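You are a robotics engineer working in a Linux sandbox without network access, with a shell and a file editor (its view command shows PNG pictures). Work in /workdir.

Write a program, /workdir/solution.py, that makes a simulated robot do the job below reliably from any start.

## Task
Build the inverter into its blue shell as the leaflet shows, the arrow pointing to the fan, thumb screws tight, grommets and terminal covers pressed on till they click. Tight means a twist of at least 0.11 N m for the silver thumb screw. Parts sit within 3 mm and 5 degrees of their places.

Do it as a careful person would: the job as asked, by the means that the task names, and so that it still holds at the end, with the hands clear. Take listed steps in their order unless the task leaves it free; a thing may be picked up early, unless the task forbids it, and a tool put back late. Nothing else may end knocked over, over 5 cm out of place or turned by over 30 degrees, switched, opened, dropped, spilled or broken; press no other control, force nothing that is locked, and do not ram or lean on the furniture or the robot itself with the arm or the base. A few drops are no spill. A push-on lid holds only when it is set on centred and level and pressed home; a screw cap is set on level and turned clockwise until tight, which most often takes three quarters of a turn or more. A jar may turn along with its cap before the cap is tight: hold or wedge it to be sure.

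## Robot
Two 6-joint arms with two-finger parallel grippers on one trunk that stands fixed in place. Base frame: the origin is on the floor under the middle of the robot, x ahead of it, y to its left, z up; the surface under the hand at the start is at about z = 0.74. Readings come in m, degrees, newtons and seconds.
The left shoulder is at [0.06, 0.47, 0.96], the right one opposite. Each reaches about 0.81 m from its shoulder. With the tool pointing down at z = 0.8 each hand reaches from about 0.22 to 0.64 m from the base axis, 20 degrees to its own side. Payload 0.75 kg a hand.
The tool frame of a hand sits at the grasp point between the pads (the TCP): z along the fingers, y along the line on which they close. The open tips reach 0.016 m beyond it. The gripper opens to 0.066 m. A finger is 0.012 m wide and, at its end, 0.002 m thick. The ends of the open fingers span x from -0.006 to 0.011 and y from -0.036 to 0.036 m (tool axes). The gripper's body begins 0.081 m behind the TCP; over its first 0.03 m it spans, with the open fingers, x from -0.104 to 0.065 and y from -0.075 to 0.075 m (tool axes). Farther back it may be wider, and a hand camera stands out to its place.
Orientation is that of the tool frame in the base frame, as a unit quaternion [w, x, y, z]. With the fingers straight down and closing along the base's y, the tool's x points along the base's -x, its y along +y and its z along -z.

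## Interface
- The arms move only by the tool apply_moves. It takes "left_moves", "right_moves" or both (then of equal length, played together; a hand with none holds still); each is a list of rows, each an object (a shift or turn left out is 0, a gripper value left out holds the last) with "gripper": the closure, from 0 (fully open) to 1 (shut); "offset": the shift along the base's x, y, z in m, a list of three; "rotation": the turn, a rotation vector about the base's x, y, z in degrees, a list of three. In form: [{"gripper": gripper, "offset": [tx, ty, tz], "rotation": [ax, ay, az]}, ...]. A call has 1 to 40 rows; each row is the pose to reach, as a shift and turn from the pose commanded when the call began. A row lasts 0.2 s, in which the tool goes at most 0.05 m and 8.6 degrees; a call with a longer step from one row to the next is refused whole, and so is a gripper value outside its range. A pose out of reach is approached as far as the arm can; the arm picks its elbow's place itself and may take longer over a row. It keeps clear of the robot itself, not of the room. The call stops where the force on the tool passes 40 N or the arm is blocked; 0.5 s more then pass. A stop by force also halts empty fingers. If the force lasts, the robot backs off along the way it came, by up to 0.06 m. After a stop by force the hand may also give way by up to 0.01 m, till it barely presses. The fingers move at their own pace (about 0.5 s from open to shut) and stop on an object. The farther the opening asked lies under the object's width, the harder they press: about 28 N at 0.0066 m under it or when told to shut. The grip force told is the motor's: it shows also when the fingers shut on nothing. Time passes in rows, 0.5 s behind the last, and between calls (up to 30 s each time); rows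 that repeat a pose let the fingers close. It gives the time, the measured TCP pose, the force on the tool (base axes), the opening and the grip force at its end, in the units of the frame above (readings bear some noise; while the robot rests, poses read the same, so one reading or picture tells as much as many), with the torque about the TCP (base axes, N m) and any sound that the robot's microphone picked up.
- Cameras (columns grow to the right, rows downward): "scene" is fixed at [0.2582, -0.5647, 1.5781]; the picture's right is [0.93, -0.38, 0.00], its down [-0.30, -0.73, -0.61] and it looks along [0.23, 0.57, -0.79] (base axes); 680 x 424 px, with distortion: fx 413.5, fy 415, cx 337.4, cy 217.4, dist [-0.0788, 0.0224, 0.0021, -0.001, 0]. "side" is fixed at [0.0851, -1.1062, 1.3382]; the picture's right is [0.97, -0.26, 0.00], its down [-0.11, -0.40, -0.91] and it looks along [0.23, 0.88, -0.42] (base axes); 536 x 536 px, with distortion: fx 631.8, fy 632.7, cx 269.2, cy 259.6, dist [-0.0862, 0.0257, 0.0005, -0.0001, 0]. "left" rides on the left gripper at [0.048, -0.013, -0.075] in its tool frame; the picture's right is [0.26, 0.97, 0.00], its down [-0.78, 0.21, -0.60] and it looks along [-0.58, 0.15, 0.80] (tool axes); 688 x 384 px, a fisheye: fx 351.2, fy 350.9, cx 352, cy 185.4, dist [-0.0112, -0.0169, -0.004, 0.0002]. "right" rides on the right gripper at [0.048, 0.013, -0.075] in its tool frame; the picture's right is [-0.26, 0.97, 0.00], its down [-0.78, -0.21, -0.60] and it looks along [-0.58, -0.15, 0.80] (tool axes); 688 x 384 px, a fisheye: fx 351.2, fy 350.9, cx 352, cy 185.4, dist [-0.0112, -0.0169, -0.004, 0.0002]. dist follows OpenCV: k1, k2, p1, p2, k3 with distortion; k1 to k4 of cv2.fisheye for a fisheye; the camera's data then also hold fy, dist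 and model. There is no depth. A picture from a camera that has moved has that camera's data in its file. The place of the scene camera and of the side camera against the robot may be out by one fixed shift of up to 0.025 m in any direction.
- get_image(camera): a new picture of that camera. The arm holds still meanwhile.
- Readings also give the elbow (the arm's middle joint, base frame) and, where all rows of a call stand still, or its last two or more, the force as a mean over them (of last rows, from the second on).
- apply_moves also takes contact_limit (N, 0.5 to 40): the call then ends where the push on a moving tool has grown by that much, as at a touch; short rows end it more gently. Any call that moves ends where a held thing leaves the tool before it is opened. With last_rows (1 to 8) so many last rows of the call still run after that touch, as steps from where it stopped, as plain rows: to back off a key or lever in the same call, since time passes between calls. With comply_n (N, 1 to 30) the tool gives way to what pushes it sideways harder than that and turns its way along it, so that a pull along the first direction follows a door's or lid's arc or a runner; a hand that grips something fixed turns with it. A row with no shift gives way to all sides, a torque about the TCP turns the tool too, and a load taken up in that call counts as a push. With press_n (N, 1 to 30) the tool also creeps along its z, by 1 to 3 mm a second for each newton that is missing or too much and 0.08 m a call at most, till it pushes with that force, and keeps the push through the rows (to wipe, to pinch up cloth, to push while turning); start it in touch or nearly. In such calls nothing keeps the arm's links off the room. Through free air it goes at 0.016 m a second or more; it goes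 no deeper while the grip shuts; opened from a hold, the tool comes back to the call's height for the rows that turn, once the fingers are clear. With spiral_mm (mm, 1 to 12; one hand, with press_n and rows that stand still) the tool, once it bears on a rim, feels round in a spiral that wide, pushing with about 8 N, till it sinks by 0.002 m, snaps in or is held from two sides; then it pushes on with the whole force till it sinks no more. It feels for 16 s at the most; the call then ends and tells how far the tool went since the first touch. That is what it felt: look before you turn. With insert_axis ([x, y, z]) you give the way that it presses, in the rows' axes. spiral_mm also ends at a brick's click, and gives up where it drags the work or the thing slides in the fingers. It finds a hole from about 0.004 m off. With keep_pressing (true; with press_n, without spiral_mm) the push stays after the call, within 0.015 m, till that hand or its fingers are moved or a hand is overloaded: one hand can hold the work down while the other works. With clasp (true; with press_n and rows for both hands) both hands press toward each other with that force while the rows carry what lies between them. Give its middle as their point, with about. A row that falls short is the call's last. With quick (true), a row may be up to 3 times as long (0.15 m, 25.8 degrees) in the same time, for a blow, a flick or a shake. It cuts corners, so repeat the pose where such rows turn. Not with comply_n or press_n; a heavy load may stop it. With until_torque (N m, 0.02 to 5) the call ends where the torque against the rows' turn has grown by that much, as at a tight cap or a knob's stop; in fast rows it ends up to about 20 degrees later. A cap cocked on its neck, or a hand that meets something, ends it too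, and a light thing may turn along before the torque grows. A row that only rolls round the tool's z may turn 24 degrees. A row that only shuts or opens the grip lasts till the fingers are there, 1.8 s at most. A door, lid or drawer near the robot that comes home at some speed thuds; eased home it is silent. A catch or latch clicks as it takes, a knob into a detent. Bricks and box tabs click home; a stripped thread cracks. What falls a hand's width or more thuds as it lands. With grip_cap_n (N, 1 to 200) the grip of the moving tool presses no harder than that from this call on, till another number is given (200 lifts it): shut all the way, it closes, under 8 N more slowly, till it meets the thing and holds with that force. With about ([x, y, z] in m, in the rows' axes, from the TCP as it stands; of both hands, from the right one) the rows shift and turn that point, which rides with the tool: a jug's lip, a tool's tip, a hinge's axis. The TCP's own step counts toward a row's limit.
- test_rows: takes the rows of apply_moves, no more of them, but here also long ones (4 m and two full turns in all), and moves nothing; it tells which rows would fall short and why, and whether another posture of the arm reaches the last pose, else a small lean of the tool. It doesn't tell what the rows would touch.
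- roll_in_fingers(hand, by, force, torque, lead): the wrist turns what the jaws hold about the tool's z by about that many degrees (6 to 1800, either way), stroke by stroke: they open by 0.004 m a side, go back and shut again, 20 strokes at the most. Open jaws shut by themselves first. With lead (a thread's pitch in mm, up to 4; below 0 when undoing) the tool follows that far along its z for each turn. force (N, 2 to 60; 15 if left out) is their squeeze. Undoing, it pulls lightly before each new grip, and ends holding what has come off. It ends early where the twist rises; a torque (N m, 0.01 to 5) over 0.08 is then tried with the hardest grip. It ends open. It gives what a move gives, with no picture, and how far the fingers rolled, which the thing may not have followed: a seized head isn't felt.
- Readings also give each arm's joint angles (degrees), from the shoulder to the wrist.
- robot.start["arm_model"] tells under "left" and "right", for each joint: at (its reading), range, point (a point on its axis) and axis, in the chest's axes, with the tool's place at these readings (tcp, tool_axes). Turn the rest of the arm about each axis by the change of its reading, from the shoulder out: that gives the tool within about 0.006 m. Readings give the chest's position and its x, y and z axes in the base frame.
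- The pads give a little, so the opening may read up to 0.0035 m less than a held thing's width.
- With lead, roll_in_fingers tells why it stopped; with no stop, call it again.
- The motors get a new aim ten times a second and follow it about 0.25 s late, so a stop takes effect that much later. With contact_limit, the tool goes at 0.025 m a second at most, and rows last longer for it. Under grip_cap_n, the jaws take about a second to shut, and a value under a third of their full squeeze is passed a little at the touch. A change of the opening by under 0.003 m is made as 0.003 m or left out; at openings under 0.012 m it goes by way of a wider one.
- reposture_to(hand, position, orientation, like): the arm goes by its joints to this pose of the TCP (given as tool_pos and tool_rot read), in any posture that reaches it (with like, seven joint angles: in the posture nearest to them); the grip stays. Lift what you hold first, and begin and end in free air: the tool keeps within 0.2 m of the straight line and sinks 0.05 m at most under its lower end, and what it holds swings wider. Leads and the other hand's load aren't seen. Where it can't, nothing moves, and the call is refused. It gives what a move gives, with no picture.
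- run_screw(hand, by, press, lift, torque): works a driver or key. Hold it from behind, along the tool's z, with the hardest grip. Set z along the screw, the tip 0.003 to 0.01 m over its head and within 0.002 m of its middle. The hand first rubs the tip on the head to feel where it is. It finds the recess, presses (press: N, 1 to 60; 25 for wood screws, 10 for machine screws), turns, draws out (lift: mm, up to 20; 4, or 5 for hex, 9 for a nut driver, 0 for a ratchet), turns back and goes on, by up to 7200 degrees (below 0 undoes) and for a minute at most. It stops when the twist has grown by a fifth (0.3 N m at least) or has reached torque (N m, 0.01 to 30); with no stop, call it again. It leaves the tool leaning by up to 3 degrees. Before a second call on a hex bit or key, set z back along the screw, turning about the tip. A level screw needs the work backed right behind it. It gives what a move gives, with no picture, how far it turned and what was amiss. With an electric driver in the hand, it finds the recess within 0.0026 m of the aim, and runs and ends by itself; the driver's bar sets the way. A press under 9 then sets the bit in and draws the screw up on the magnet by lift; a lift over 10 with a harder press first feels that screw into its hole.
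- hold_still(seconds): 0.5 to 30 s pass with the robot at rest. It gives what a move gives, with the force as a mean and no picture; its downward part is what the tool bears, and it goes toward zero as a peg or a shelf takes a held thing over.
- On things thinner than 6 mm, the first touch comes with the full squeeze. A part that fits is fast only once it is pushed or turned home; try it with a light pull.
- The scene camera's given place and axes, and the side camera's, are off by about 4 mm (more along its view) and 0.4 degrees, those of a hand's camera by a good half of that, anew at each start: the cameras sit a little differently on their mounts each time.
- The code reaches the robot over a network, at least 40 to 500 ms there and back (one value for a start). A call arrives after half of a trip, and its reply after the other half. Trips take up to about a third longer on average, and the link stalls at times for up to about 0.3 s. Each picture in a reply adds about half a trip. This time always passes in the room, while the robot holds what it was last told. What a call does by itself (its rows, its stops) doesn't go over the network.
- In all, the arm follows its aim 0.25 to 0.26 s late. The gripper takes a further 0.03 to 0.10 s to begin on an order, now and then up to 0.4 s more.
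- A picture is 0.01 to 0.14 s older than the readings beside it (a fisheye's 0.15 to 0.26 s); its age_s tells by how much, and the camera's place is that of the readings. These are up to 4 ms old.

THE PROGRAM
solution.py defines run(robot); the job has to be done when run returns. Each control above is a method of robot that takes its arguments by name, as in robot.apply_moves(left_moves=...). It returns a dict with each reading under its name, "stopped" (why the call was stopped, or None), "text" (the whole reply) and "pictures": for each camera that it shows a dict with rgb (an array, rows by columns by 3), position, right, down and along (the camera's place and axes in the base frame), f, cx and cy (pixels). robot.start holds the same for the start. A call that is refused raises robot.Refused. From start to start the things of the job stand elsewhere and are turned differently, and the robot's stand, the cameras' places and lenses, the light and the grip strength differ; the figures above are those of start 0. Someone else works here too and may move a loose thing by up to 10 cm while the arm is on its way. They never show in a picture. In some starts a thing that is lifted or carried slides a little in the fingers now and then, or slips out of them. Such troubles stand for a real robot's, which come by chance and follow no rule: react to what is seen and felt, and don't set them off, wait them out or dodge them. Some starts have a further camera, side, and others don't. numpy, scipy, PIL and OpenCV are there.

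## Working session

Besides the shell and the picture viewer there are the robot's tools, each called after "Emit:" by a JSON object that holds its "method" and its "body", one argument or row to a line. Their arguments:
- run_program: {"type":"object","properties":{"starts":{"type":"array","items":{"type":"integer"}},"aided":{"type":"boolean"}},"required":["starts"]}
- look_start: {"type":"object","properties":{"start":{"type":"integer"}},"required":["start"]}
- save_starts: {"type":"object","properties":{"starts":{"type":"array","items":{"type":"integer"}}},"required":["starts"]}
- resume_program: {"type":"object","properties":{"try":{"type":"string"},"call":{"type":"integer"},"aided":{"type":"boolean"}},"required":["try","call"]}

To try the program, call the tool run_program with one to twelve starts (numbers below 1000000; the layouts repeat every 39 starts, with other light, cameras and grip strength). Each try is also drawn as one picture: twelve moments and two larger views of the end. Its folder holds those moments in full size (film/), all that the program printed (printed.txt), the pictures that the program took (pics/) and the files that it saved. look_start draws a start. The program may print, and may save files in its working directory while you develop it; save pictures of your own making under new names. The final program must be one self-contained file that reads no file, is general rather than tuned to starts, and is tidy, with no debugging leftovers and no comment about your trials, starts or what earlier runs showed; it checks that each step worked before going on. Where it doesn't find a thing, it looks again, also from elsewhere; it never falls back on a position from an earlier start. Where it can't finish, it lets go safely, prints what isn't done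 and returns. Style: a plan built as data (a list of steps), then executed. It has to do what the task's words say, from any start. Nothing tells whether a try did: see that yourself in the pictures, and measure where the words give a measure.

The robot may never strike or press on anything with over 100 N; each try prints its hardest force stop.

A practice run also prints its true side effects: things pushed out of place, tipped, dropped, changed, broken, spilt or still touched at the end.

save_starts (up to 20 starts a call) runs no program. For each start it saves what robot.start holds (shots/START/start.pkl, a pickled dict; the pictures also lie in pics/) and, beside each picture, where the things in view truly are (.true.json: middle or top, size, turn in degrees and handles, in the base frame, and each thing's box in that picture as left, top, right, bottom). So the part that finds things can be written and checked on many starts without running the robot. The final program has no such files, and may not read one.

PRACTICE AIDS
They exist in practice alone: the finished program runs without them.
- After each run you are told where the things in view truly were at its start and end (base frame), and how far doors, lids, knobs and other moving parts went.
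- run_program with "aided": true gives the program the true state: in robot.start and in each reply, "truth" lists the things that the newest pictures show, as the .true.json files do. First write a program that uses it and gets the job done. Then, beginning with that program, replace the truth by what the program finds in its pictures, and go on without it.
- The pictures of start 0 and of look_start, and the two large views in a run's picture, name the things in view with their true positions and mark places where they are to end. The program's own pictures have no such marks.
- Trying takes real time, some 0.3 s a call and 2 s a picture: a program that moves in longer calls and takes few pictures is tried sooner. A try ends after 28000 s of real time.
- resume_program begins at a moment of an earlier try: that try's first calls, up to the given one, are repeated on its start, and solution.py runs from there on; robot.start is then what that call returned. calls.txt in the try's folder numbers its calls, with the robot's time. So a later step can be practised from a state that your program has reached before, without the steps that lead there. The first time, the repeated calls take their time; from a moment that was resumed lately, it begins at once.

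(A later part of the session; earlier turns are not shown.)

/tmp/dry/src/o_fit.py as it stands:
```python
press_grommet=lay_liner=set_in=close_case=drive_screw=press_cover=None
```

```bash
cd /workdir && wc -l src/*.py && tail -30 /tmp/mock/log.txt && cat src/h_arm.py
```

```text
   124 src/a_geom.py
   127 src/b_model.py
   124 src/c_view.py
   122 src/d_fit.py
   260 src/e_parts.py
    58 src/f_arm.py
   163 src/g_world.py
   257 src/h_arm.py
   189 src/i_cell.py
   142 src/j_find.py
   119 src/k_survey.py
   176 src/l_ways.py
   179 src/m_stance.py
   313 src/n_skill.py
   235 src/o_fit.py
    55 src/p_plan.py
    70 src/q_run.py
  2713 total
                       ~^^^^^^^^^^^^
  File "solution.py", line 2885, in _
    try: old(cell,stances,steps)
         ~~~^^^^^^^^^^^^^^^^^^^^
  File "solution.py", line 2686, in carry_out
    step.secure(berth)
    ~~~~~~~~~~~^^^^^^^
  File "solution.py", line 2579, in tighten
    twists += wind(arm, angle, 2)
              ~~~~^^^^^^^^^^^^^^^
  File "solution.py", line 2759, in <lambda>
    new=lambda *a,**k: f(old,*a,**k)
                       ~^^^^^^^^^^^^
  File "solution.py", line 2834, in _
    r=old(arm,angle,*a); say(f'  wind {angle:.0f}',' '.join(f'{x:.3f}' for x in r),f'gap {arm.gap:.1f} F',arm.force); return r
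  File "solution.py", line 2525, in wind
    arm.play([start + arm.clockwise * turned] * 5)
    ~~~~~~~~^^^^^^^^^^^^^^^^^^^^^^^^^^^^^^^^^^^^^^
  File "solution.py", line 1081, in play
    self.read(self.robot.apply_moves(**{self.side + "_moves": rows}, **options))
              ~~~~~~~~~~~~~~~~~~~~~~^^^^^^^^^^^^^^^^^^^^^^^^^^^^^^^^^^^^^^^^^^^
  File "solution.py", line 2741, in call
    try: r=getattr(s.r,name)(**k)
           ~~~~~~~~~~~~~~~~~^^^^^
  File "/workdir/mock.py", line 29, in apply_moves
    assert g.norm(v[:3])<=.05 and np.degrees(g.norm(v[3:]))<=(24 if g.norm(v[:5])<1e-5 else 8.6),v
           ^^^^^^^^^^^^^^^^^^^^^^^^^^^^^^^^^^^^^^^^^^^^^^^^^^^^^^^^^^^^^^^^^^^^^^^^^^^^^^^^^^^^^
AssertionError: [ 0.   0.   0.  -0.   0.   0.3]

== t=1099 c=595 cpu=51 end rss 232


# ---------------------------------------------------------------- driving an arm

STIFFNESS = np.array([2.4, 4.6, 4.0, 0.7, 2.3, 0.15])  # N m for each degree
JUMP = np.array([0.18, 0.2, 0.3, 0.25, 0.45, 0.35])  # degrees by which each joint slips as it breaks free
CHANCE = np.random.default_rng(0)


class Arm:
    """One arm. `q` is where its joints are read, `aim` where they were told to go, `tool` where the fingers truly are."""

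    def __init__(self, robot, side, belief):
        self.robot, self.side, self.chain = robot, side, Chain(side)
        self.joints = Joints(belief, self.chain, np.delete(robot.start[side + "_joint angles"], 2))
        self.tool = Frame(belief, self.joints, np.eye(4), doubt(0.8, 0.3))
        self.clicked = self.busy = False
        self.read(robot.start)
        mount = inv(self.chain.forward(self.q)) @ View(robot.start["pictures"][side]).T
        self.camera = Frame(belief, self.tool, mount, doubt([2.5, 2.5, 4.0], 0.25))
        self.aim, self.aim_known = self.q.copy(), False
        self.bias, self.drag = np.zeros(6), np.zeros(6)
        self.load = self.leg = self.partner = self.view = None
        self.greys, self.spoilt, self.clockwise = [], [], self.chain.sense * np.eye(6)[5]

    @property
    def q(self):
        return self.joints.q

    def read(self, reply):
        self.reply = reply
        self.clicked |= any(line.startswith("heard") and ("snap" in line or "click" in line) for line in reply["text"].splitlines())
        self.gap = reply[self.side + "_finger_gap"] / MM
        self.force, self.moment = (np.array(reply[self.side + key]) for key in ("_contact_force", "_moment"))
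        w, x, y, z = reply[self.side + "_tool_rot"]
        self.note(pose(reply[self.side + "_tool_pos"], Rotation.from_quat([x, y, z, w]).as_matrix()),
                  np.delete(reply[self.side + "_joint angles"], 2))

    def note(self, T, q):
        """Take in the tool's pose as read. What the offsets leave unexplained fades as the posture changes."""
        for _ in range(2):
            J = self.chain.jacobian(q) / np.array([1e-4] * 3 + [1e-3] * 3)[:, None]
            now = self.chain.forward(q)
            miss = np.r_[(T - now)[:3, 3] / 1e-4, now[:3, :3] @ twist(inv(now) @ T)[3:] / 1e-3]
            q = q + np.linalg.solve(J.T @ J + np.eye(6) / 0.1 ** 2, J.T @ miss)
        moved = norm((q - self.q) * (1, 1, 1, 0.5, 0.5, 0.3))
        kept = np.exp(-moved / 40)
        self.tool.T = untwist(kept * twist(self.tool.T))
        self.tool.loosen((1 - kept ** 2) * doubt(0.9, 0.35) + min(1.0, moved) * doubt(0.12, 0.05), kept)
        self.joints.q = q

    def joints_for_all(self, poses):
        """The readings at which the fingers truly have each of these poses; NaN where they cannot."""
        return self.chain.inverse(poses @ inv(self.tool.T)) - self.joints.offset

    def joints_for(self, T):
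        q = self.joints_for_all(T)
        return None if np.isnan(q[0]) else q

    def reach(self, T):
        q = self.joints_for(T)
        if q is None:
            raise Trouble("a place is out of the %s arm's reach" % self.side)
        return q

    def pose_at(self, q):
        return self.chain.forward(q + self.joints.offset) @ self.tool.T

    # ---- moving

    def lead(self, q, strain):
        """The aim that holds joints at q against weight, with a share of each one's friction (-1 to 1) taken up."""
        sag, friction = lag(self.chain, q)
        return q - sag - self.bias + (friction + self.drag) * strain

    def aims_for(self, path):
        """The aims that take the joints along a path, and leave them at its end with no strain."""
        aims, q, strain = [], self.q, np.zeros(6)
        for goal in path:
            strain, q = np.clip(strain + (goal - q) / 0.1, -1, 1), goal
            aims.append(self.lead(goal, strain))
        return aims + [aims[-1], self.lead(q, 0)]

    def rows_for(self, aims):
        first, rows = self.chain.forward(self.aim), []
        for T in map(self.chain.forward, aims):
            rows.append({"offset": (T - first)[:3, 3].tolist(), "rotation": np.degrees(twist(T @ inv(first))[3:]).tolist()})
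        return rows

    def play(self, aims, gap=None, **options):
        """Send joint aims as rows, splitting those that are too long."""
        steps = []
        for a, b in zip([self.aim] + list(aims), aims):
            metres, degrees = gap_between(self.chain.forward(a), self.chain.forward(b))
            rows = max(metres / 0.046, degrees / 8.0) if (a - b)[:5].any() else abs(a - b)[5] / 22.0
            steps += list(np.linspace(a, b, 2 + int(rows))[1:])
        while steps:
            now, steps = steps[:40], steps[40:]
            rows = self.rows_for(now)
            if gap is not None:
                rows = [dict(row, gripper=float(np.clip(1 - gap / FINGER_TRAVEL, 0, 1))) for row in rows]
            self.read(self.robot.apply_moves(**{self.side + "_moves": rows}, **options))
            self.aim = np.array(now[-1])
            hitch = self.reply["stopped"] or "hand out of reach" in self.reply["text"] and "kept back by the robot's own limits"
            if hitch:
                for arm in (self, self.partner):
                    arm.read(self.reply)
                    arm.aim, arm.aim_known = arm.lead(arm.q, 0), False
                if self.load and "left the tool" in hitch:
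                    self.drop()
                raise Stopped("the %s hand was %s" % (self.side, hitch))

    def relax(self):
        """Stay here, and press on nothing."""
        self.play([self.lead(self.q, 0)] * 2)

    def unload(self):
        self.load, self.busy, self.bias, self.drag = None, False, np.zeros(6), np.zeros(6)

    def drop(self):
        """Give the load up for lost."""
        self.load.lose()
        self.unload()
        self.grip(self.leg.grasp.opening)

    @property
    def touches(self):
        """Whether something bears the hand up. Of the force's parts, only the vertical one is told well enough."""
        return self.force[2] > 7

    def steer(self, path, gap=None, free=True):
        """Take the joints along a path. In free air, what they fall short by is allowed for from then on."""
        start = self.q
        self.play(self.aims_for(path), gap)
        miss, late = self.q - path[-1], path[-1] - ([start] + list(path))[len(path) // 2]
        if free and np.abs(miss).max() > 4:
            self.aim_known, self.bias = False, np.zeros(6)
            raise Stopped("the %s hand has not got where it was sent" % self.side)
        if free and not self.touches:
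            sure = (np.abs(late) > 0.3) & (late * (path[-1] - start) > 0)
            self.bias += np.where(sure, np.where(np.abs(miss) > 0.4, 0.8, 0.35) * miss, 0)

    def line(self, goal, pace=0.025):
        """Joints along the straight line to a pose, slowing towards its end."""
        start = self.tool.pose
        metres, degrees = gap_between(start, goal)
        whole = left = max(metres, degrees * 4 * MM, 0.1 * MM)
        path = []
        while left > 0:
            left = max(0.0, left - np.clip(0.45 * left, 0.8 * MM, pace))
            path.append(self.reach(blend(start, goal, 1 - left / whole)))
        return path

    def glide(self, goal, gap=None, pace=0.025, free=True):
        self.steer(self.line(goal, pace), gap, free)

    def draw_back(self, distance):
        self.glide(self.tool.pose @ shift(z=-distance), pace=0.012, free=False)

    def leverage(self, spot):
        """The twist of a frame on the tool for each degree of each joint, and the joint that best moves it along its z."""
        J = adjoint(inv(self.tool.T @ spot)) @ self.joints.slope()[:, self.joints.slot]
        return J, max((0, 1, 2, 4), key=lambda j: abs(unit(J[:3, j])[2]))

    def nudge(self, step):
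        """Move joints by a little, and learn from how far they got."""
        goal, way = self.q + step, np.sign(step)
        count = int(np.clip(np.abs(step).max() / 0.25, 1, 5))
        self.play([self.lead(q, way) for q in np.linspace(self.q, goal, count + 1)[1:]] + [self.lead(goal, way), self.lead(goal, 0)])
        miss = np.clip(self.q - goal, -1, 1) * np.abs(way) * (not self.touches)
        self.bias += 0.35 * miss
        self.drag = np.clip(self.drag - 0.25 * miss * way, -0.15, 0.8)

    def settle(self, goal, spot, slack, short=0.0, tries=10):
        """Bring a frame on the tool to `short` above its goal, on the arc by which `advance` goes there.

        `slack` is the miss that will do, in mm and degrees. Joints slip by jumps, so this takes some tries.
        Returns the miss that is left, in units of the slack.
        """
        scale = np.r_[np.array(slack[:3]) * MM, np.radians(slack[3:])]
        for k in range(tries + 1):
            J, joint = self.leverage(spot)
            slide = np.eye(6) - np.outer(J[:, joint] / J[2, joint] * (1, 1, 0, 1, 1, 1), np.eye(6)[2]) * (short > 0)
            miss = (slide @ twist(inv(self.tool.pose @ spot) @ goal) + (0, 0, short, 0, 0, 0)) / scale
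            if np.abs(miss).max() < 1 + 0.1 * k or k == tries or self.touches:
                return np.abs(miss).max()
            J = slide @ J / scale[:, None]
            moving = CHANCE.random((3000, 6)) < 0.5
            A = J * moving[:, None]
            steps = np.linalg.solve(A.transpose(0, 2, 1) @ A + 0.3 * np.eye(6), (miss @ A)[..., None])[..., 0]
            steps += moving * CHANCE.normal(size=steps.shape) * JUMP * CHANCE.random((len(steps), 1))
            steps[np.abs(steps) < 0.7 * JUMP] = 0
            cost = ((miss - steps @ J.T) ** 2).sum(axis=1) + (steps != 0) @ (0.2 * JUMP * np.linalg.norm(J, axis=0)) ** 2
            self.nudge(steps[np.argmin(cost + 0.3 * (steps ** 2).sum(axis=1) + 1e3 * ~steps.any(axis=1))])

    def advance(self, spot, distance):
        """Move a frame on the tool down its z by one joint alone, which keeps it truest."""
        J, joint = self.leverage(spot)
        self.play(self.aims_for(np.linspace(self.q, self.q - np.eye(6)[joint] * distance / J[2, joint], 4)[1:]))

    def swing_to(self, q):
        """Go to joints through free air by an absolute order, after which the aim is known."""
        aim = self.lead(q, np.clip((q - self.q) / 0.5, -1, 1))
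        T = self.chain.forward(aim)
        x, y, z, w = Rotation.from_matrix(T[:3, :3]).as_quat()
        self.read(self.robot.reposture_to(hand=self.side, position=T[:3, 3].tolist(), orientation=[w, x, y, z],
                                          like=np.insert(aim, 2, 0).tolist()))
        self.aim, self.aim_known = aim, True

    def grip(self, gap, **options):
        """Open or shut the fingers to a gap in mm."""
        self.play([self.aim] * 2, gap, **options)

    def yielding(self, force, point):
        """By how many degrees the aims must lead the joints for a force (base axes) at a point of the tool (tool axes)."""
        J = np.degrees(self.chain.jacobian(self.q + self.joints.offset))
        return J.T @ np.r_[force, np.cross(self.tool.pose[:3, :3] @ point, force)] / STIFFNESS

    def tremor(self, spot, reach, rows):
        """Changes of the aims that shake a frame on the tool by `reach`, and end in a rest.

        Only the pitch is stiff enough to keep a part sliding; meanwhile the rolls sweep it sideways.
        """
        lever, beats = np.linalg.norm(self.leverage(spot)[0][:3], axis=0), 2 * np.pi * (np.arange(rows) + 0.5)
        waves = np.c_[np.zeros((rows, 3)), np.sin(beats / rows) * (min(reach / lever[3], 1.5) + 0.3),
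                      np.sign(np.sin(beats / 4)) * (reach / lever[4] + 0.5), np.sin(beats / 8)]
        return np.pad(waves, ((1, 2), (0, 0)))

    def rub(self, goal, spot, force, reach):
        """Press a frame on the tool down its z and rub it about, so that it slips in where it has caught."""
        q, down = self.reach(goal), -(goal @ spot)[:3, 2]
        strain = np.clip((self.reach(pose(0.01 * down) @ goal) - q) / 0.4, -1, 1) * (1, 1, 1, 0, 0, 0)
        self.play(self.lead(q, strain) + self.yielding(force * down, spot[:3, 3]) + self.tremor(spot, reach, 16))

    # ---- seeing

    def take(self, picture):
        """A picture of this hand's camera, placed as well as is known, with the fingers masked."""
        view = self.view = View(picture, self.greys)
        view.arm, view.reply, view.q, view.fingers = self, self.reply, self.q, fingers(round(self.gap * 2) / 2)
        view.frame, view.T = self.camera, self.camera.pose
        width, height = view.size
        rays = view.rays(np.stack(np.meshgrid(np.arange(1, width, 3), np.arange(1, height, 3)), -1))
        own = self.camera.T
        hidden = (view.fingers.cast(own[:3, 3], rays @ own[:3, :3].T)[1] >= 0) | (rays[:, 2] < 0.5)
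        hidden = cv2.resize(hidden.reshape((height + 1) // 3, -1).astype(np.uint8), (width, height), interpolation=cv2.INTER_NEAREST)
        view.clear = 1 - cv2.dilate(hidden, np.ones((5, 5), np.uint8))
        return view

    def picture(self):
        return self.robot.get_image(camera=self.side)["pictures"][self.side]

    def sight_fingers(self, picture):
        """Find how the camera sits on the hand from the open fingers in its picture. Tells whether they were seen."""
        view = View(picture)
        view.frame = self.camera
        return measure(view, self.tool, fingers(round(self.gap * 2) / 2), floor=doubt(0.1, 0.1), least=0.3)[1]
```

```bash
cd /workdir && cat src/o_fit.py
```

```text
# ---------------------------------------------------------------- building parts in

LINER_LEAN = shift(y=-0.034) @ turn(X, 6) @ shift(y=0.034)  # leaves room for a finger between the liner and the wall
GRIP_PUSH, POKE_PUSH = 25, 60  # N, as asked for; a part slips in the fingers beyond the first
HEAD = shift(z=0.01) @ turn(X, 180)
STROKE, LAST_STROKE = 280, 100  # degrees
TIGHT = 0.115  # N m


def set_in(berth):
    berth.insert()
    berth.let_go()


def check_fit(berth):
    """A part that does not sit right counts as loose again."""
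    berth.confirm()
    if not berth.home:
        berth.thing.seat = None
        raise Trouble("the %s does not sit right" % berth.thing.name)


def lay_liner(berth):
    berth.lean = LINER_LEAN
    berth.approach()
    berth.enter(berth.entry.heights[0])
    berth.arm.glide(berth.goal(0), pace=0.003, free=False)
    berth.rub(1, 2)
    berth.let_go(5)


def check_liner(berth):
    berth.cell.look_at(berth.thing.middle, 0.2, berth.thing)
    berth.confirm()
    berth.thing.watched = False


def check_lid(berth):
    """The screws need the upper shell true over the posts. From here on, both shells are measured as one."""
    cell, case = berth.cell, berth.cell.one(LOWER)
    check_fit(berth)
    if abs(berth.off[0]) > 0.0014:
        berth.thing.seat = None
        raise Trouble("the upper shell's holes are off the posts")
    berth.thing.put(case, berth.place @ shift(x=berth.off[0]), doubt(0, 0))
    case.shape = joined([case, berth.thing])
    for thing in cell.riders(cell.one(BOARD)) + [berth.thing]:
        thing.watched = False


# ---- push fits

@contextmanager
def steadied(berth, T, gap):
    """Have the other hand hold the case by its fins if a push from the tool pose T would slide it. Yields how to brace it."""
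    cell, helper, case = berth.cell, berth.arm.partner, berth.cell.one(LOWER)
    if berth.axis[2] > 0.9:
        yield lambda force: None
        return
    scenery = cell.scenery() + [(shape, T) for shape, _ in hand(gap)]
    costs = reach_costs(cell, FIN_GRASPS, case.pose)[cell.arms.index(helper)] + [crowding(g, case.pose, scenery) for g in FIN_GRASPS]
    if np.isinf(costs.min()):
        raise Trouble("the %s hand cannot hold the case" % helper.side)
    grasp = FIN_GRASPS[costs.argmin()]
    close_in(cell, Leg(case, helper, grasp, case.pose, None, None))
    try:
        hold = helper.lead(helper.q, 0)
        yield lambda force: helper.play([hold + helper.yielding(0.8 * force * berth.axis - min(force, 10) * Z, PINCH)] * 2)
    finally:
        helper.relax()
        helper.grip(grasp.opening)
        helper.draw_back(0.04)


def press(berth, home, point, most, brace, highest=np.inf):
    """Push a point of the tool towards where it is in the pose `home`, harder and harder, until the part clicks.

    Tells whether it got below the height `highest`; if a light push does not do that, no harder one is tried.
    """
    arm, axis = berth.arm, berth.axis

    def height():
        return axis @ (apply(arm.tool.pose, point) - apply(home, point))

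    def push(force, rows):
        aim = arm.lead(arm.reach(pose(height() * axis) @ home), 0) + arm.yielding(-force * axis, point)
        arm.play(aim + arm.tremor(pose(point), 0.5 * MM, rows))

    arm.clicked = arm.partner.clicked = False
    with suppress(Stopped):
        for force in (8, *range(15, most + 1, 5)):
            brace(force)
            push(force, 4)
            entered = height() < highest
            if arm.clicked or arm.partner.clicked or (force > 8 and not entered) or norm(arm.force) > 35:
                break
        for share in (0.5, 0):
            push(share * force, 0)
            brace(share * force)
    berth.clicked = arm.clicked or arm.partner.clicked
    return berth.clicked or height() < highest


def push_on(berth):
    """Line a part up, and push it on as far as the grip can."""
    mouth = berth.entry.heights[0]
    berth.approach()
    with steadied(berth, berth.goal(0), berth.opening) as brace:
        for _ in range(2):
            berth.work_in(mouth - 0.0034)
            if press(berth, berth.goal(0), berth.lead[:3, 3], GRIP_PUSH, brace, mouth - MM):
                berth.release()
                break
            berth.back_out()
        else:
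            raise Trouble("the %s does not go in" % berth.thing.name)
    berth.arm.draw_back(0.035)


def poke(berth):
    """Press on a part's end with the shut fingertips."""
    cell, thing = berth.cell, berth.thing
    places, ways = thing.kind.alike(berth.place), thing.kind.pokes
    costs = reach_costs(cell, ways, berth.host.pose @ places)
    costs[:, 1 - cell.arms.index(berth.arm)] += 1 if berth.axis[2] > 0.9 else np.inf
    for k, side, way in np.argwhere(costs < costs.min() + 3):
        costs[k, side, way] += crowding(ways[way], berth.host.pose @ places[k], cell.scenery([thing]), 0.02 * berth.axis)
    k, side, way = np.unravel_index(costs.argmin(), costs.shape)
    arm, home = cell.arms[side], places[k] @ ways[way].T
    spot = inv(ways[way].T) @ shift(z=thing.kind.shape.high[2])

    def goal(short):
        return pose((berth.off[2] + short) * berth.axis) @ berth.host.pose @ home

    berth.arm, arm.busy = arm, True
    cell.travel(arm, goal(0.012) @ shift(z=-0.02), 0)
    with steadied(berth, goal(0), 0) as brace:
        sight(cell, arm, thing)
        arm.glide(goal(0.006), pace=0.012)
        cell.observe(arm, thing)
        arm.settle(goal(0) @ spot, spot, (1, 1, 1.2, 3, 3, 9), SHORT, tries=5)
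        arm.advance(spot, SHORT + MM)
        press(berth, berth.host.pose @ home, spot[:3, 3], POKE_PUSH, brace)
        arm.glide(pose(0.015 * berth.axis) @ arm.tool.pose, pace=0.006, free=False)
    thing.loosen(doubt([0, 0, 4], 0))
    arm.unload()
    arm.draw_back(0.03)
    arm.grip(30)


def press_home(berth):
    """A part is home once it has clicked, or if the hardest push has left it in its place."""
    if not berth.clicked:
        poke(berth)
    if berth.clicked:
        berth.thing.put(berth.host, berth.place, doubt(0.3, [1, 1, 0]))
    berth.confirm()
    if not (berth.clicked or berth.home):
        raise Trouble("the %s has not clicked" % berth.thing.name)


# ---- screws

def wind(arm, angle, press):
    """Turn what the fingers hold clockwise, pressing down. Returns the twists that are felt on the way."""
    start, twists = arm.lead(arm.q, 0) + arm.yielding(-press * Z, PINCH), []
    arm.play([start])
    for turned in (angle / 2, angle):
        arm.play([start + arm.clockwise * turned] * 5)
        twists.append(arm.moment[2])
    return twists


def take_head(berth, angle):
    """Wind the open hand back for a stroke, centre it on the screw and shut it."""
    arm, case = berth.arm, berth.cell.one(LOWER)
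    arm.play([np.r_[arm.aim[:5], -arm.chain.sense * angle / 2]] * 2)
    berth.thing.loosen(doubt([0.7, 0.7, 0.4], 0))
    for _ in range(3):
        if berth.thing in berth.cell.observe(arm, berth.thing, case).fits:
            break
        arm.play([arm.aim + 25 * arm.clockwise] * 2)
    else:
        raise Trouble("the thumb screw is not to be seen in its hole")
    arm.settle(twirl(berth, arm.tool.pose) @ HEAD, HEAD, (0.5, 0.5, 0.6, 1.2, 1.2, 10), tries=6)
    arm.grip(0)
    if not holds(arm, TWIRL):
        raise Trouble("the fingers did not shut on the thumb screw")
    return angle / 2 - arm.chain.sense * arm.q[5]


def twirl(berth, like):
    """The tool's pose on the head of a screw in its post, turned about the vertical like another pose."""
    return pose(berth.thing.pose[:3, 3]) @ turn(Z, heading(like[:3, 0])) @ TWIRL.T


def stand_screw(berth):
    """Put a screw into its post, down to the thread."""
    berth.insert(0.0045)
    berth.let_go()


def tighten(berth):
    """Turn a screw, stroke by stroke, until it has stood a firm twist for a whole stroke and more."""
    cell, twists = berth.cell, [0] * 4
    poses = spins(pose(berth.thing.pose[:3, 3]), 6)
    costs = reach_costs(cell, [TWIRL], poses)[..., 0]
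    k, side = np.unravel_index(costs.argmin(), costs.shape)
    arm = berth.arm = cell.arms[side]

    def tight():
        return sorted(twists[-4:])[1] > TIGHT

    over = arm.reach(poses[k] @ TWIRL.T @ shift(z=-0.035))
    cell.travel(arm, arm.pose_at(np.r_[over[:5], -arm.chain.sense * STROKE / 2]), TWIRL.opening)
    for short in (0.014, 0.002):
        sight(cell, arm, berth.thing)
        arm.glide(twirl(berth, arm.tool.pose) @ shift(z=-short), pace=0.006)
    try:
        for _ in range(20):
            angle = take_head(berth, STROKE if max(twists[-2:]) < TIGHT else LAST_STROKE)
            with suppress(Stopped):
                twists += wind(arm, angle, 2)
            arm.relax()
            arm.grip(TWIRL.opening)
            if tight():
                break
    finally:
        arm.grip(TWIRL.opening)
        arm.draw_back(0.035)
    berth.confirm()
    if not (tight() and berth.home):
        raise Trouble("the thumb screw is not tight")
```

```bash
cd /workdir && cat src/n_skill.py && cat src/q_run.py && cat src/p_plan.py
```

```text
# ---------------------------------------------------------------- picking up and putting down

TIPS = pose(PINCH) @ turn(X, 180)
SHORT = 0.0025  # how far above an entry a part is lined up


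def sight(cell, arm, thing):
    """Observe a thing that ought to be in view, and give it up for lost if it is not."""
    view = cell.observe(arm, thing)
    glinting = thing.kind is SCREW and thing.rest is SCREW.rests[0] and Chart(thing.pose[:3, 3], 0.005, MM).share([view], "silver").mean() > 0.5
    if not (glinting or set(cell.riders(thing)) & set(view.fits)):
        thing.lose()
        raise Trouble("the %s is not where it was" % thing.name)


def close_in(cell, leg):
    """Bring the open fingers round a thing and shut them."""
    arm, thing, grasp = leg.arm, leg.thing, leg.grasp
    thing.respin(inv(thing.pose) @ leg.pick if thing.kind.sides > 1 else np.eye(4))

    def goal(short):
        return thing.pose @ grasp.T @ shift(z=-short)

    planned = goal(0)
    cell.attempt = arm, planned
    cell.travel(arm, goal(0.04), grasp.opening)
    for short, pace in ((0.015, 0.025), (0, 0.006)):
        sight(cell, arm, thing)
        if max(np.divide(gap_between(planned, goal(0)), (0.012, 14))) > 1:
            raise Trouble("the %s lies otherwise than it seemed" % thing.name)
        arm.glide(goal(short), pace=pace, free=short > 0)
    arm.settle(goal(0) @ TIPS, TIPS, (1.0, 1.0, 0.6 if grasp.width < 2 or thing.kind is PAD else 0.8, 1.5, 1.5, 1.5), tries=8)
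    arm.grip(0)
    if not holds(arm, grasp):
        arm.grip(grasp.opening)
        arm.draw_back(0.04)
        thing.loosen(thing.play())
        raise Trouble("the fingers did not shut on the %s as they should" % thing.name)


def holds(arm, grasp):
    return min(grasp.width - 2, 0.85 * grasp.width - 1) < arm.gap < grasp.width + 1.2 if grasp.width else arm.gap > 2


def pick(cell, leg):
    """Take hold of a thing and lift it."""
    arm, thing, pinch = leg.arm, leg.thing, leg.grasp.T @ pose(PINCH)
    close_in(cell, leg)
    slid = twist(inv(thing.pose @ pinch) @ arm.tool.pose @ pose(PINCH)) * (1, 0, 1, 0, 1, 0)
    held = pose(PINCH) @ inv(untwist(slid)) @ inv(pinch)
    thing.put(arm.tool, held, carried(inv(held) @ pose(PINCH), doubt([1.2, 0.4, 1.2], [1.5, 3, 1.5])))
    arm.load, arm.leg, arm.busy, thing.haunts = thing, leg, True, [thing.middle]
    arm.glide(pose(thing.kind.rise * Z if thing.rest else 0.03 * thing.pose[:3, 2]) @ arm.tool.pose, pace=0.012, free=False)
    if thing.kind.small:
        arm.draw_back(0.02)
    check_load(cell, arm)


def check_load(cell, arm, *doubted, alone=False):
    """Observe, and make sure that the hand still holds its part. The liner is too thin to show in the fingers' gap."""
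    thing = arm.load
    view = cell.observe(arm, *doubted, only=[thing] * alone)
    gone = thing.kind is LINER and thing not in view.fits and np.percentile(Chart(thing.middle, 0.025, MM).share([view], "pale"), 80) < 0.4
    if gone or not holds(arm, arm.leg.grasp):
        arm.drop()
        raise Trouble("the %s has left the fingers" % thing.name)
    return view


class Berth:
    """A held part and the place that it is going to."""

    def __init__(self, cell, leg):
        self.cell, self.arm, self.thing, self.site, self.lean = cell, leg.arm, leg.thing, leg.site, np.eye(4)
        self.host, self.entry, self.place, self.opening = leg.site.host, leg.site.entry, leg.place, leg.grasp.opening
        self.clicked = False

    @property
    def lead(self):
        return self.thing.T @ self.entry.lead

    @property
    def axis(self):
        return (self.host.pose @ self.place)[:3, 2]

    @property
    def off(self):
        """The part's twist from its place."""
        return twist(inv(self.host.pose @ self.place @ self.lean) @ self.thing.pose)

    def goal(self, height):
        """The tool's pose with the part that far out of its place."""
        return self.host.pose @ self.place @ shift(z=height) @ self.lean @ inv(self.thing.T)

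    def look(self):
        """Measure the load, and what is round it unless that would upset the aim at a hole."""
        return check_load(self.cell, self.arm, self.cell.one(LOWER), alone=self.entry.hole is not None)

    def approach(self):
        self.cell.attempt = self.arm, self.goal(0)
        self.cell.travel(self.arm, self.goal(self.entry.heights[0] + self.entry.hover))
        check_load(self.cell, self.arm, self.cell.one(LOWER))

    def aim(self):
        """Look at the entry's hole from where the hand does not hide it, and move the place to where it shows."""
        arm, thing, hole = self.arm, self.thing, self.entry.hole
        over = self.goal(self.entry.heights[0] + 0.014)
        round_it = apply(self.host.pose @ self.place, hole.rim * (2, 2, 1))

        def shows(T):
            camera = inv(T @ arm.camera.T)
            return in_sight(last, apply(camera, round_it), [(last.fingers, camera @ T), (thing.shape, camera @ T @ thing.T)]).all()

        last, steps = arm.view, sorted(itertools.product(np.arange(-24, 25, 4) * MM, repeat=2), key=norm)
        arm.glide(next(filter(shows, (pose((*step, 0)) @ over for step in steps)), over), pace=0.012)
        view = check_load(self.cell, arm, self.cell.one(LOWER))
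        if thing not in view.fits or angle_between((arm.leg.grasp.T @ thing.T)[:3, 2], Z) > 8:
            raise Trouble("the %s has turned in the fingers" % thing.name)
        fit = fit_shape(view, hole, self.host.pose @ self.place, doubt([2, 2, 0.01], 0.01), (10, 6, 4, 2, 2))
        if fit.cover < 0.7:
            raise Trouble("the hole for the %s is not to be seen" % thing.name)
        self.place = inv(self.host.pose) @ fit.T

    def enter(self, height):
        """Line the part up over a height at which it may catch, and take it a little way past."""
        arm = self.arm
        arm.glide(self.goal(height + 0.006), pace=0.012, free=height == self.entry.heights[0])
        for _ in range(1 + (self.site.entry is not FLAT_ENTRY)):
            self.look()
            arm.settle(self.goal(height) @ self.lead, self.lead, self.entry.slack, SHORT)
        arm.advance(self.lead, min(SHORT + 0.003, self.off[2] + 0.001))

    def rub(self, force, reach):
        self.arm.rub(self.goal(self.off[2] - 0.0015), self.lead, force, reach * MM)

    def sink(self, depth):
        """Ease the part down to a height, rubbing it free where it catches. Tells whether it got there."""
        rubs, stride = 0, 0.003
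        for _ in range(15):
            height = max(depth, self.off[2] - stride)
            if self.off[2] > max(depth, 0) + 0.001:
                self.arm.glide(self.goal(height), pace=0.003, free=False)
            if height > depth and self.off[2] < height + stride / 2:
                stride = 0.008
                continue
            if height == depth or rubs % 2:
                self.look()
            if self.off[2] < max(depth, 0) + (0.0012 + 0.0004 * min(rubs, 3) if self.entry.rubs else 0.0035):
                return True
            if rubs == len(self.entry.rubs):
                break
            self.rub(*self.entry.rubs[rubs])
            rubs, stride = rubs + 1, 0.004
        return False

    def back_out(self):
        self.arm.glide(self.goal(self.entry.heights[0] + 0.012), pace=0.006, free=False)

    def work_in(self, depth):
        """Take the part past each height at which it may catch, and down to a depth.

        The tip of a small part is hidden from the camera, so it is also tried to either side along the fingers' faces.
        """
        heights = self.entry.heights
        for aside in (0, 1.1, -1.1, 0, 2.2, -2.2) if self.thing.kind.small else (0, 0, 0):
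            self.lean = shift(y=aside * MM)
            if self.entry.hole:
                self.aim()
            for height, stop in zip(heights, [h + 0.006 for h in heights[1:]] + [depth]):
                self.enter(height)
                if not self.sink(stop):
                    break
            else:
                return
            self.back_out()
        raise Trouble("the %s does not go in" % self.thing.name)

    def insert(self, depth=-0.001):
        self.approach()
        self.work_in(depth)

    def release(self, opening=None):
        """Open the fingers, and take the part to stay where it is, or to drop flat if it leans."""
        arm, thing, rest = self.arm, self.thing, self.site.rest
        arm.relax()
        arm.grip(opening or self.opening)
        arm.unload()
        if rest:
            thing.lie(self.host.pose @ self.place, rest, *((3, 5) if self.host is self.cell.bench else (1, 1)))
        else:
            off = self.off * ((0, 0, self.off[2] > 0, 0, 0, 0) if thing.kind.small else (0.5, 0.5, 0, 0, 0, 0.5))
            thing.put(self.host, self.place @ untwist(off * (self.lean[2, 2] == 1)), 0)
            thing.loosen(thing.play())
        thing.rest, thing.seat, self.lean = rest, self.site.seat, np.eye(4)
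        self.cell.one(LOWER).loosen(self.cell.one(LOWER).leeway([0.7, 0.7, 0], [0, 0, 0.4]))

    def let_go(self, opening=None):
        self.release(opening)
        self.arm.draw_back(0.035)

    def seen(self):
        """Whether the part shows about where it was let go, from here or else from other sides."""
        cell, thing = self.cell, self.thing
        view = cell.observe(self.arm, thing)
        for astray in (0, 1):
            if thing not in view.fits:
                thing.loosen(astray * thing.leeway([3, 3, 5], 5))
                view = cell.look_at(thing.middle, 0.14 + 0.8 * thing.shape.radius, thing, unlike=view)
        return thing in view.fits

    def confirm(self):
        if not self.seen():
            self.thing.lose()
            raise Trouble("the %s is not to be seen in its place" % self.thing.name)

    @property
    def home(self):
        """Whether the part is believed to sit in its place."""
        if self.thing.kind.small:
            return abs(self.off[2]) < (0.003 if self.thing.kind is SCREW else 0.0013)
        return norm(self.off[:3] * (1, 1, 0.8)) < 0.0028 and np.degrees(norm(self.off[3:])) < 4.5


def anchored(leg):
    """The leg with its place told in the frame of the site's host, so that it follows what is learnt of the host."""
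    return leg._replace(place=inv(leg.site.host.pose) @ leg.place)


def shift_part(cell, leg):
    """Carry a part to a site where it rests."""
    leg = anchored(leg)
    pick(cell, leg)
    berth = Berth(cell, leg)
    berth.insert()
    berth.let_go()
    if leg.site.rest.lying or not berth.seen():
        leg.thing.lose()
        if not seek(cell, leg.thing):
            raise Trouble("the %s is nowhere to be seen" % leg.thing.name)


def fetch(cell, step):
    """Get a part for a step into the hand that can build it in, by way of other sites if need be. Returns the last leg."""
    parts, host = loose(cell, step.kind), cell.one(step.host)
    for _ in range(5):
        sites = resting_sites(cell, parts)
        goals = [Site(host.pose @ (seat if host.kind is LOWER else inv(host.seat) @ seat), np.inf, host, step.entry, None, seat) for seat in free_seats(cell, step)]
        _, legs = Relay(cell, parts, sites + goals, step.slants).way(np.r_[np.full(len(sites), np.inf), np.zeros(len(goals))])
        if not legs:
            if not (step.kind.small and any(set_aside(cell, part, cell.one(LOWER).pose[None], True) for part in parts)):
                break
        elif len(legs) == 1:
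            leg = anchored(legs[0])
            pick(cell, leg)
            return leg
        else:
            shift_part(cell, legs[0])
            parts = [legs[0].thing]
    raise Trouble("there is no way to bring the %s" % step.kind.name)


def set_aside(cell, thing, sweep, rough=False):
    """Take a small part out of the way of the case, best to where both hands reach it. Tells whether there was a way."""
    sites = [site for site in resting_sites(cell, [thing]) if not rough or site.rest.lying]
    if not sites or rough and not (thing.rest and thing.rest.lying):
        return False
    relay, points = Relay(cell, [thing], sites, rough=rough), np.array([site.T[:3, 3] for site in sites])
    reach = np.minimum(np.minimum.reduceat(relay.cost.min(axis=2), relay.first)[1:], 3).sum(axis=1) / 2
    prices = np.where([site.host is cell.bench for site in sites], 3 + reach + under(points, sweep, 0.07).any(axis=0), 0)
    _, legs = relay.way(np.where(in_the_way(cell, points, sweep).any(axis=0), np.inf, relay.fees[1:] + prices))
    if legs:
        shift_part(cell, legs[0])
    return bool(legs) or not rough and set_aside(cell, thing, sweep, True)


def slide(cell, move):
    """Drag the case along the bench."""
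    arm, case = move.leg.arm, move.leg.thing
    close_in(cell, move.leg)
    try:
        for stop in [*move.sweep[3:-2:3], move.leg.place, move.leg.place]:
            if max(np.divide(gap_between(case.pose, stop), (0.005, 4))) > 1:
                hold = inv(case.pose) @ arm.tool.pose
                pull = arm.yielding(3.5 * unit((stop @ hold - arm.tool.pose)[:3, 3]), PINCH)
                arm.play([aim + pull for aim in arm.aims_for(arm.line(stop @ hold, 0.012))[:-1]])
                arm.relax()
                case.lie(levelled(arm.tool.pose @ inv(hold)), case.rest, 3, 3)
                cell.observe(arm, case)
    finally:
        arm.grip(move.leg.grasp.opening)
        case.loosen(case.leeway([1.5, 1.5, 0], [0, 0, 1]))
        arm.draw_back(0.05)
    sight(cell, arm, case)


def stand_case(cell, stances, steps):
    """Move the case, as far as that helps, to where the hands reach what comes next. Small parts are kept clear of it."""
    stuck = []
    for _ in range(20):
        move = stances.move(steps, stuck)
        sweep = move.sweep if move else cell.one(LOWER).pose[None]
        later = [t for t in cell.things if t.kind.small and t.seat is None and (move or t.kind is not steps[0].kind)]
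        blocking = [t for t in later if t not in stuck and in_the_way(cell, t.middle[None], sweep).any()]
        if blocking:
            stuck += [] if set_aside(cell, blocking[0], sweep) else blocking[:1]
        elif move is None:
            return
        elif move.leg.site.entry:
            shift_part(cell, move.leg)
        else:
            slide(cell, move)


def put_back(cell, arm):
    """Put the part that a hand holds back where it was taken from."""
    leg = arm.leg
    if leg.thing.rest:
        site = Site(leg.pick, 0, cell.bench, Entry((0.013,), 0.025, np.eye(4), (0.6, 0.6, 1.2, 1.5, 1.5, 1.5)), leg.thing.rest)
        leg = leg._replace(site=site, place=leg.pick)
    berth = Berth(cell, leg)
    with suppress(Trouble):
        berth.insert()
    if arm.load:
        berth.let_go()
        berth.confirm()


def clear_away(cell):
    """Get both hands empty and out of the way, as far as that can be done."""
    for arm in cell.arms:
        with suppress(Trouble, cell.robot.Refused):
            if arm.load:
                put_back(cell, arm)
        with suppress(Trouble, cell.robot.Refused):
            arm.busy = arm.load is not None
            cell.park(arm)


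def carry_out(cell, stances, steps):
    """Do the first of the steps. After a trouble the hands are cleared and the rest of the step is planned anew."""
    step, case, berth, troubles = steps[0], cell.one(LOWER), None, 0
    while berth or free_seats(cell, step):
        try:
            if troubles and not case.lost:
                cell.look_at(case.middle, 0.25)
            for thing in cell.things:
                if thing.lost and thing.kind not in (RACK, STAND) and not seek(cell, thing) and thing.kind in (step.kind, LOWER, STRIP):
                    raise Trouble("the %s is nowhere to be seen" % thing.name)
            if berth is None or berth.thing.seat is None:
                stand_case(cell, stances, steps)
                berth = Berth(cell, fetch(cell, step))
                step.put(berth)
            step.secure(berth)
            berth = None
        except (Trouble, cell.robot.Refused) as trouble:
            troubles += 1
            if troubles > 5 + len(step.seats):
                raise
            print("Trying again to %s: %s." % (step.text, trouble))
            if cell.attempt:
                cell.attempt[0].spoilt.append(cell.attempt[1])
            clear_away(cell)
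            cell.attempt = None
    for arm in cell.arms:
        arm.spoilt.clear()


def run(robot):
    cell, steps = Cell(robot), list(PLAN)
    try:
        calibrate(cell)
        survey(cell)
        stances = Stances(cell)
        while steps:
            carry_out(cell, stances, steps)
            print("Done:", steps.pop(0).text)
    except (Trouble, robot.Refused) as trouble:
        print("Giving up: %s." % trouble)
    clear_away(cell)
    for step in steps:
        print("Not done:", step.text)


# ---------------------------------------------------------------- the job

@dataclass(eq=False)
class Step:
    """Fill each of the `seats` (poses in the lower shell's frame) with a part of a kind.

    `put` gets the held part into its seat; `secure` makes it fast and checks it.
    `host` is the part that it fits to; `slants` limits the grasp's tilt; `steadied` asks for the other hand on the case;
    `finish` is a grasp that has to be within reach in the seat afterwards.
    """
    text: str
    kind: Kind
    seats: list
    entry: Entry
    put: callable
    secure: callable
    host: Kind = LOWER
    slants: tuple = (-90, 90)
    steadied: bool = False
    finish: Grasp = None

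    @cached_property
    def fitting(self):
        """For each seat: the part's poses in it and the grasps that have room there, with the cost of their crowding."""
        ways = {id(seat): [(at, k, crowding(grasp, roomy(self.kind, at), built_before(self.kind), self.kind.rise * at[:3, 2]))
                           for at in self.kind.alike(seat)[:self.kind.sides:1 + self.kind.small] for k, grasp in enumerate(self.kind.grasps)
                           if self.slants[0] <= slant(grasp) <= self.slants[1] and (at @ grasp.T)[2, 2] < -0.35] for seat in self.seats}
        return {key: [way for way in found if np.isfinite(way[2])] for key, found in ways.items()}


BOARD_SEAT = shift(z=0.0068)
FAN_SEAT, OUTLET_SEAT = shift(-0.1124, 0, 0.003) @ turn(Z, -90), shift(0.1124, 0, 0.003) @ turn(Z, 90)
END_ENTRY = Entry((0.0266,), 0.04, np.eye(4), (0.35, 0.7, 1.2, 1.5, 0.6, 0.8))
COVER_ENTRY = Entry((0.017,), 0.025, shift(z=-0.0095), (0.4, 0.4, 1.2, 1.5, 1.5, 9))
PLAN = [
    Step("press the grommets into the flanges", GROMMET, [shift(a * 0.07, b * 0.061, 0.0128) for a, b in CORNERS],
         Entry((0.0084,), 0.03, shift(z=-0.0127), (0.5, 0.5, 1.2, 2, 2, 9)), push_on, press_home, slants=(-30, 30)),
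    Step("lay the liner in the lower shell", LINER, [shift(z=0.003)],
         Entry((0.008,), 0.06, np.eye(4), (0.6, 0.8, 1.2, 1.5, 1, 0.8)), lay_liner, check_liner),
    Step("set the circuit board on the liner", BOARD, [BOARD_SEAT],
         Entry((0.023, 0.003), 0.045, np.eye(4), (0.5, 0.7, 1.2, 1, 0.6, 0.5)), set_in, check_fit),
    Step("lay the thermal pad on the heat sink", PAD, [BOARD_SEAT @ shift(-0.022, 0.0298, 0.049)],
         Entry((0.0,), 0.03, np.eye(4), (0.7, 0.6, 1.2, 2, 1.5, 1.2)), set_in, check_fit, host=BOARD),
    Step("slide the fan end in at the arrow's head", FAN, [FAN_SEAT], END_ENTRY, set_in, check_fit),
    Step("slide the outlet end in", OUTLET, [OUTLET_SEAT], END_ENTRY, set_in, check_fit),
    Step("put the upper shell on", UPPER, [UPPER_SEAT],
         Entry((0.029, 0), 0.03, np.eye(4), (0.45, 0.35, 1.2, 1, 0.5, 0.25)), set_in, check_lid),
    Step("screw the thumb screws tight", SCREW, [UPPER_SEAT @ shift(a * 0.101, b * 0.0375, 0.0385) for a, b in CORNERS],
         screw_entry(9.9, 2.6), stand_screw, tighten, slants=(0, 55), finish=TWIRL),
] + [
    Step("press the %s on" % kind.name, kind, [FAN_SEAT @ shift(x, -0.0185, 0.042) @ turn(X, 90)], COVER_ENTRY, push_on, press_home,
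         host=FAN, steadied=True) for kind, x in ((RED_COVER, 0.0271), (BLACK_COVER, -0.0271))
]
```

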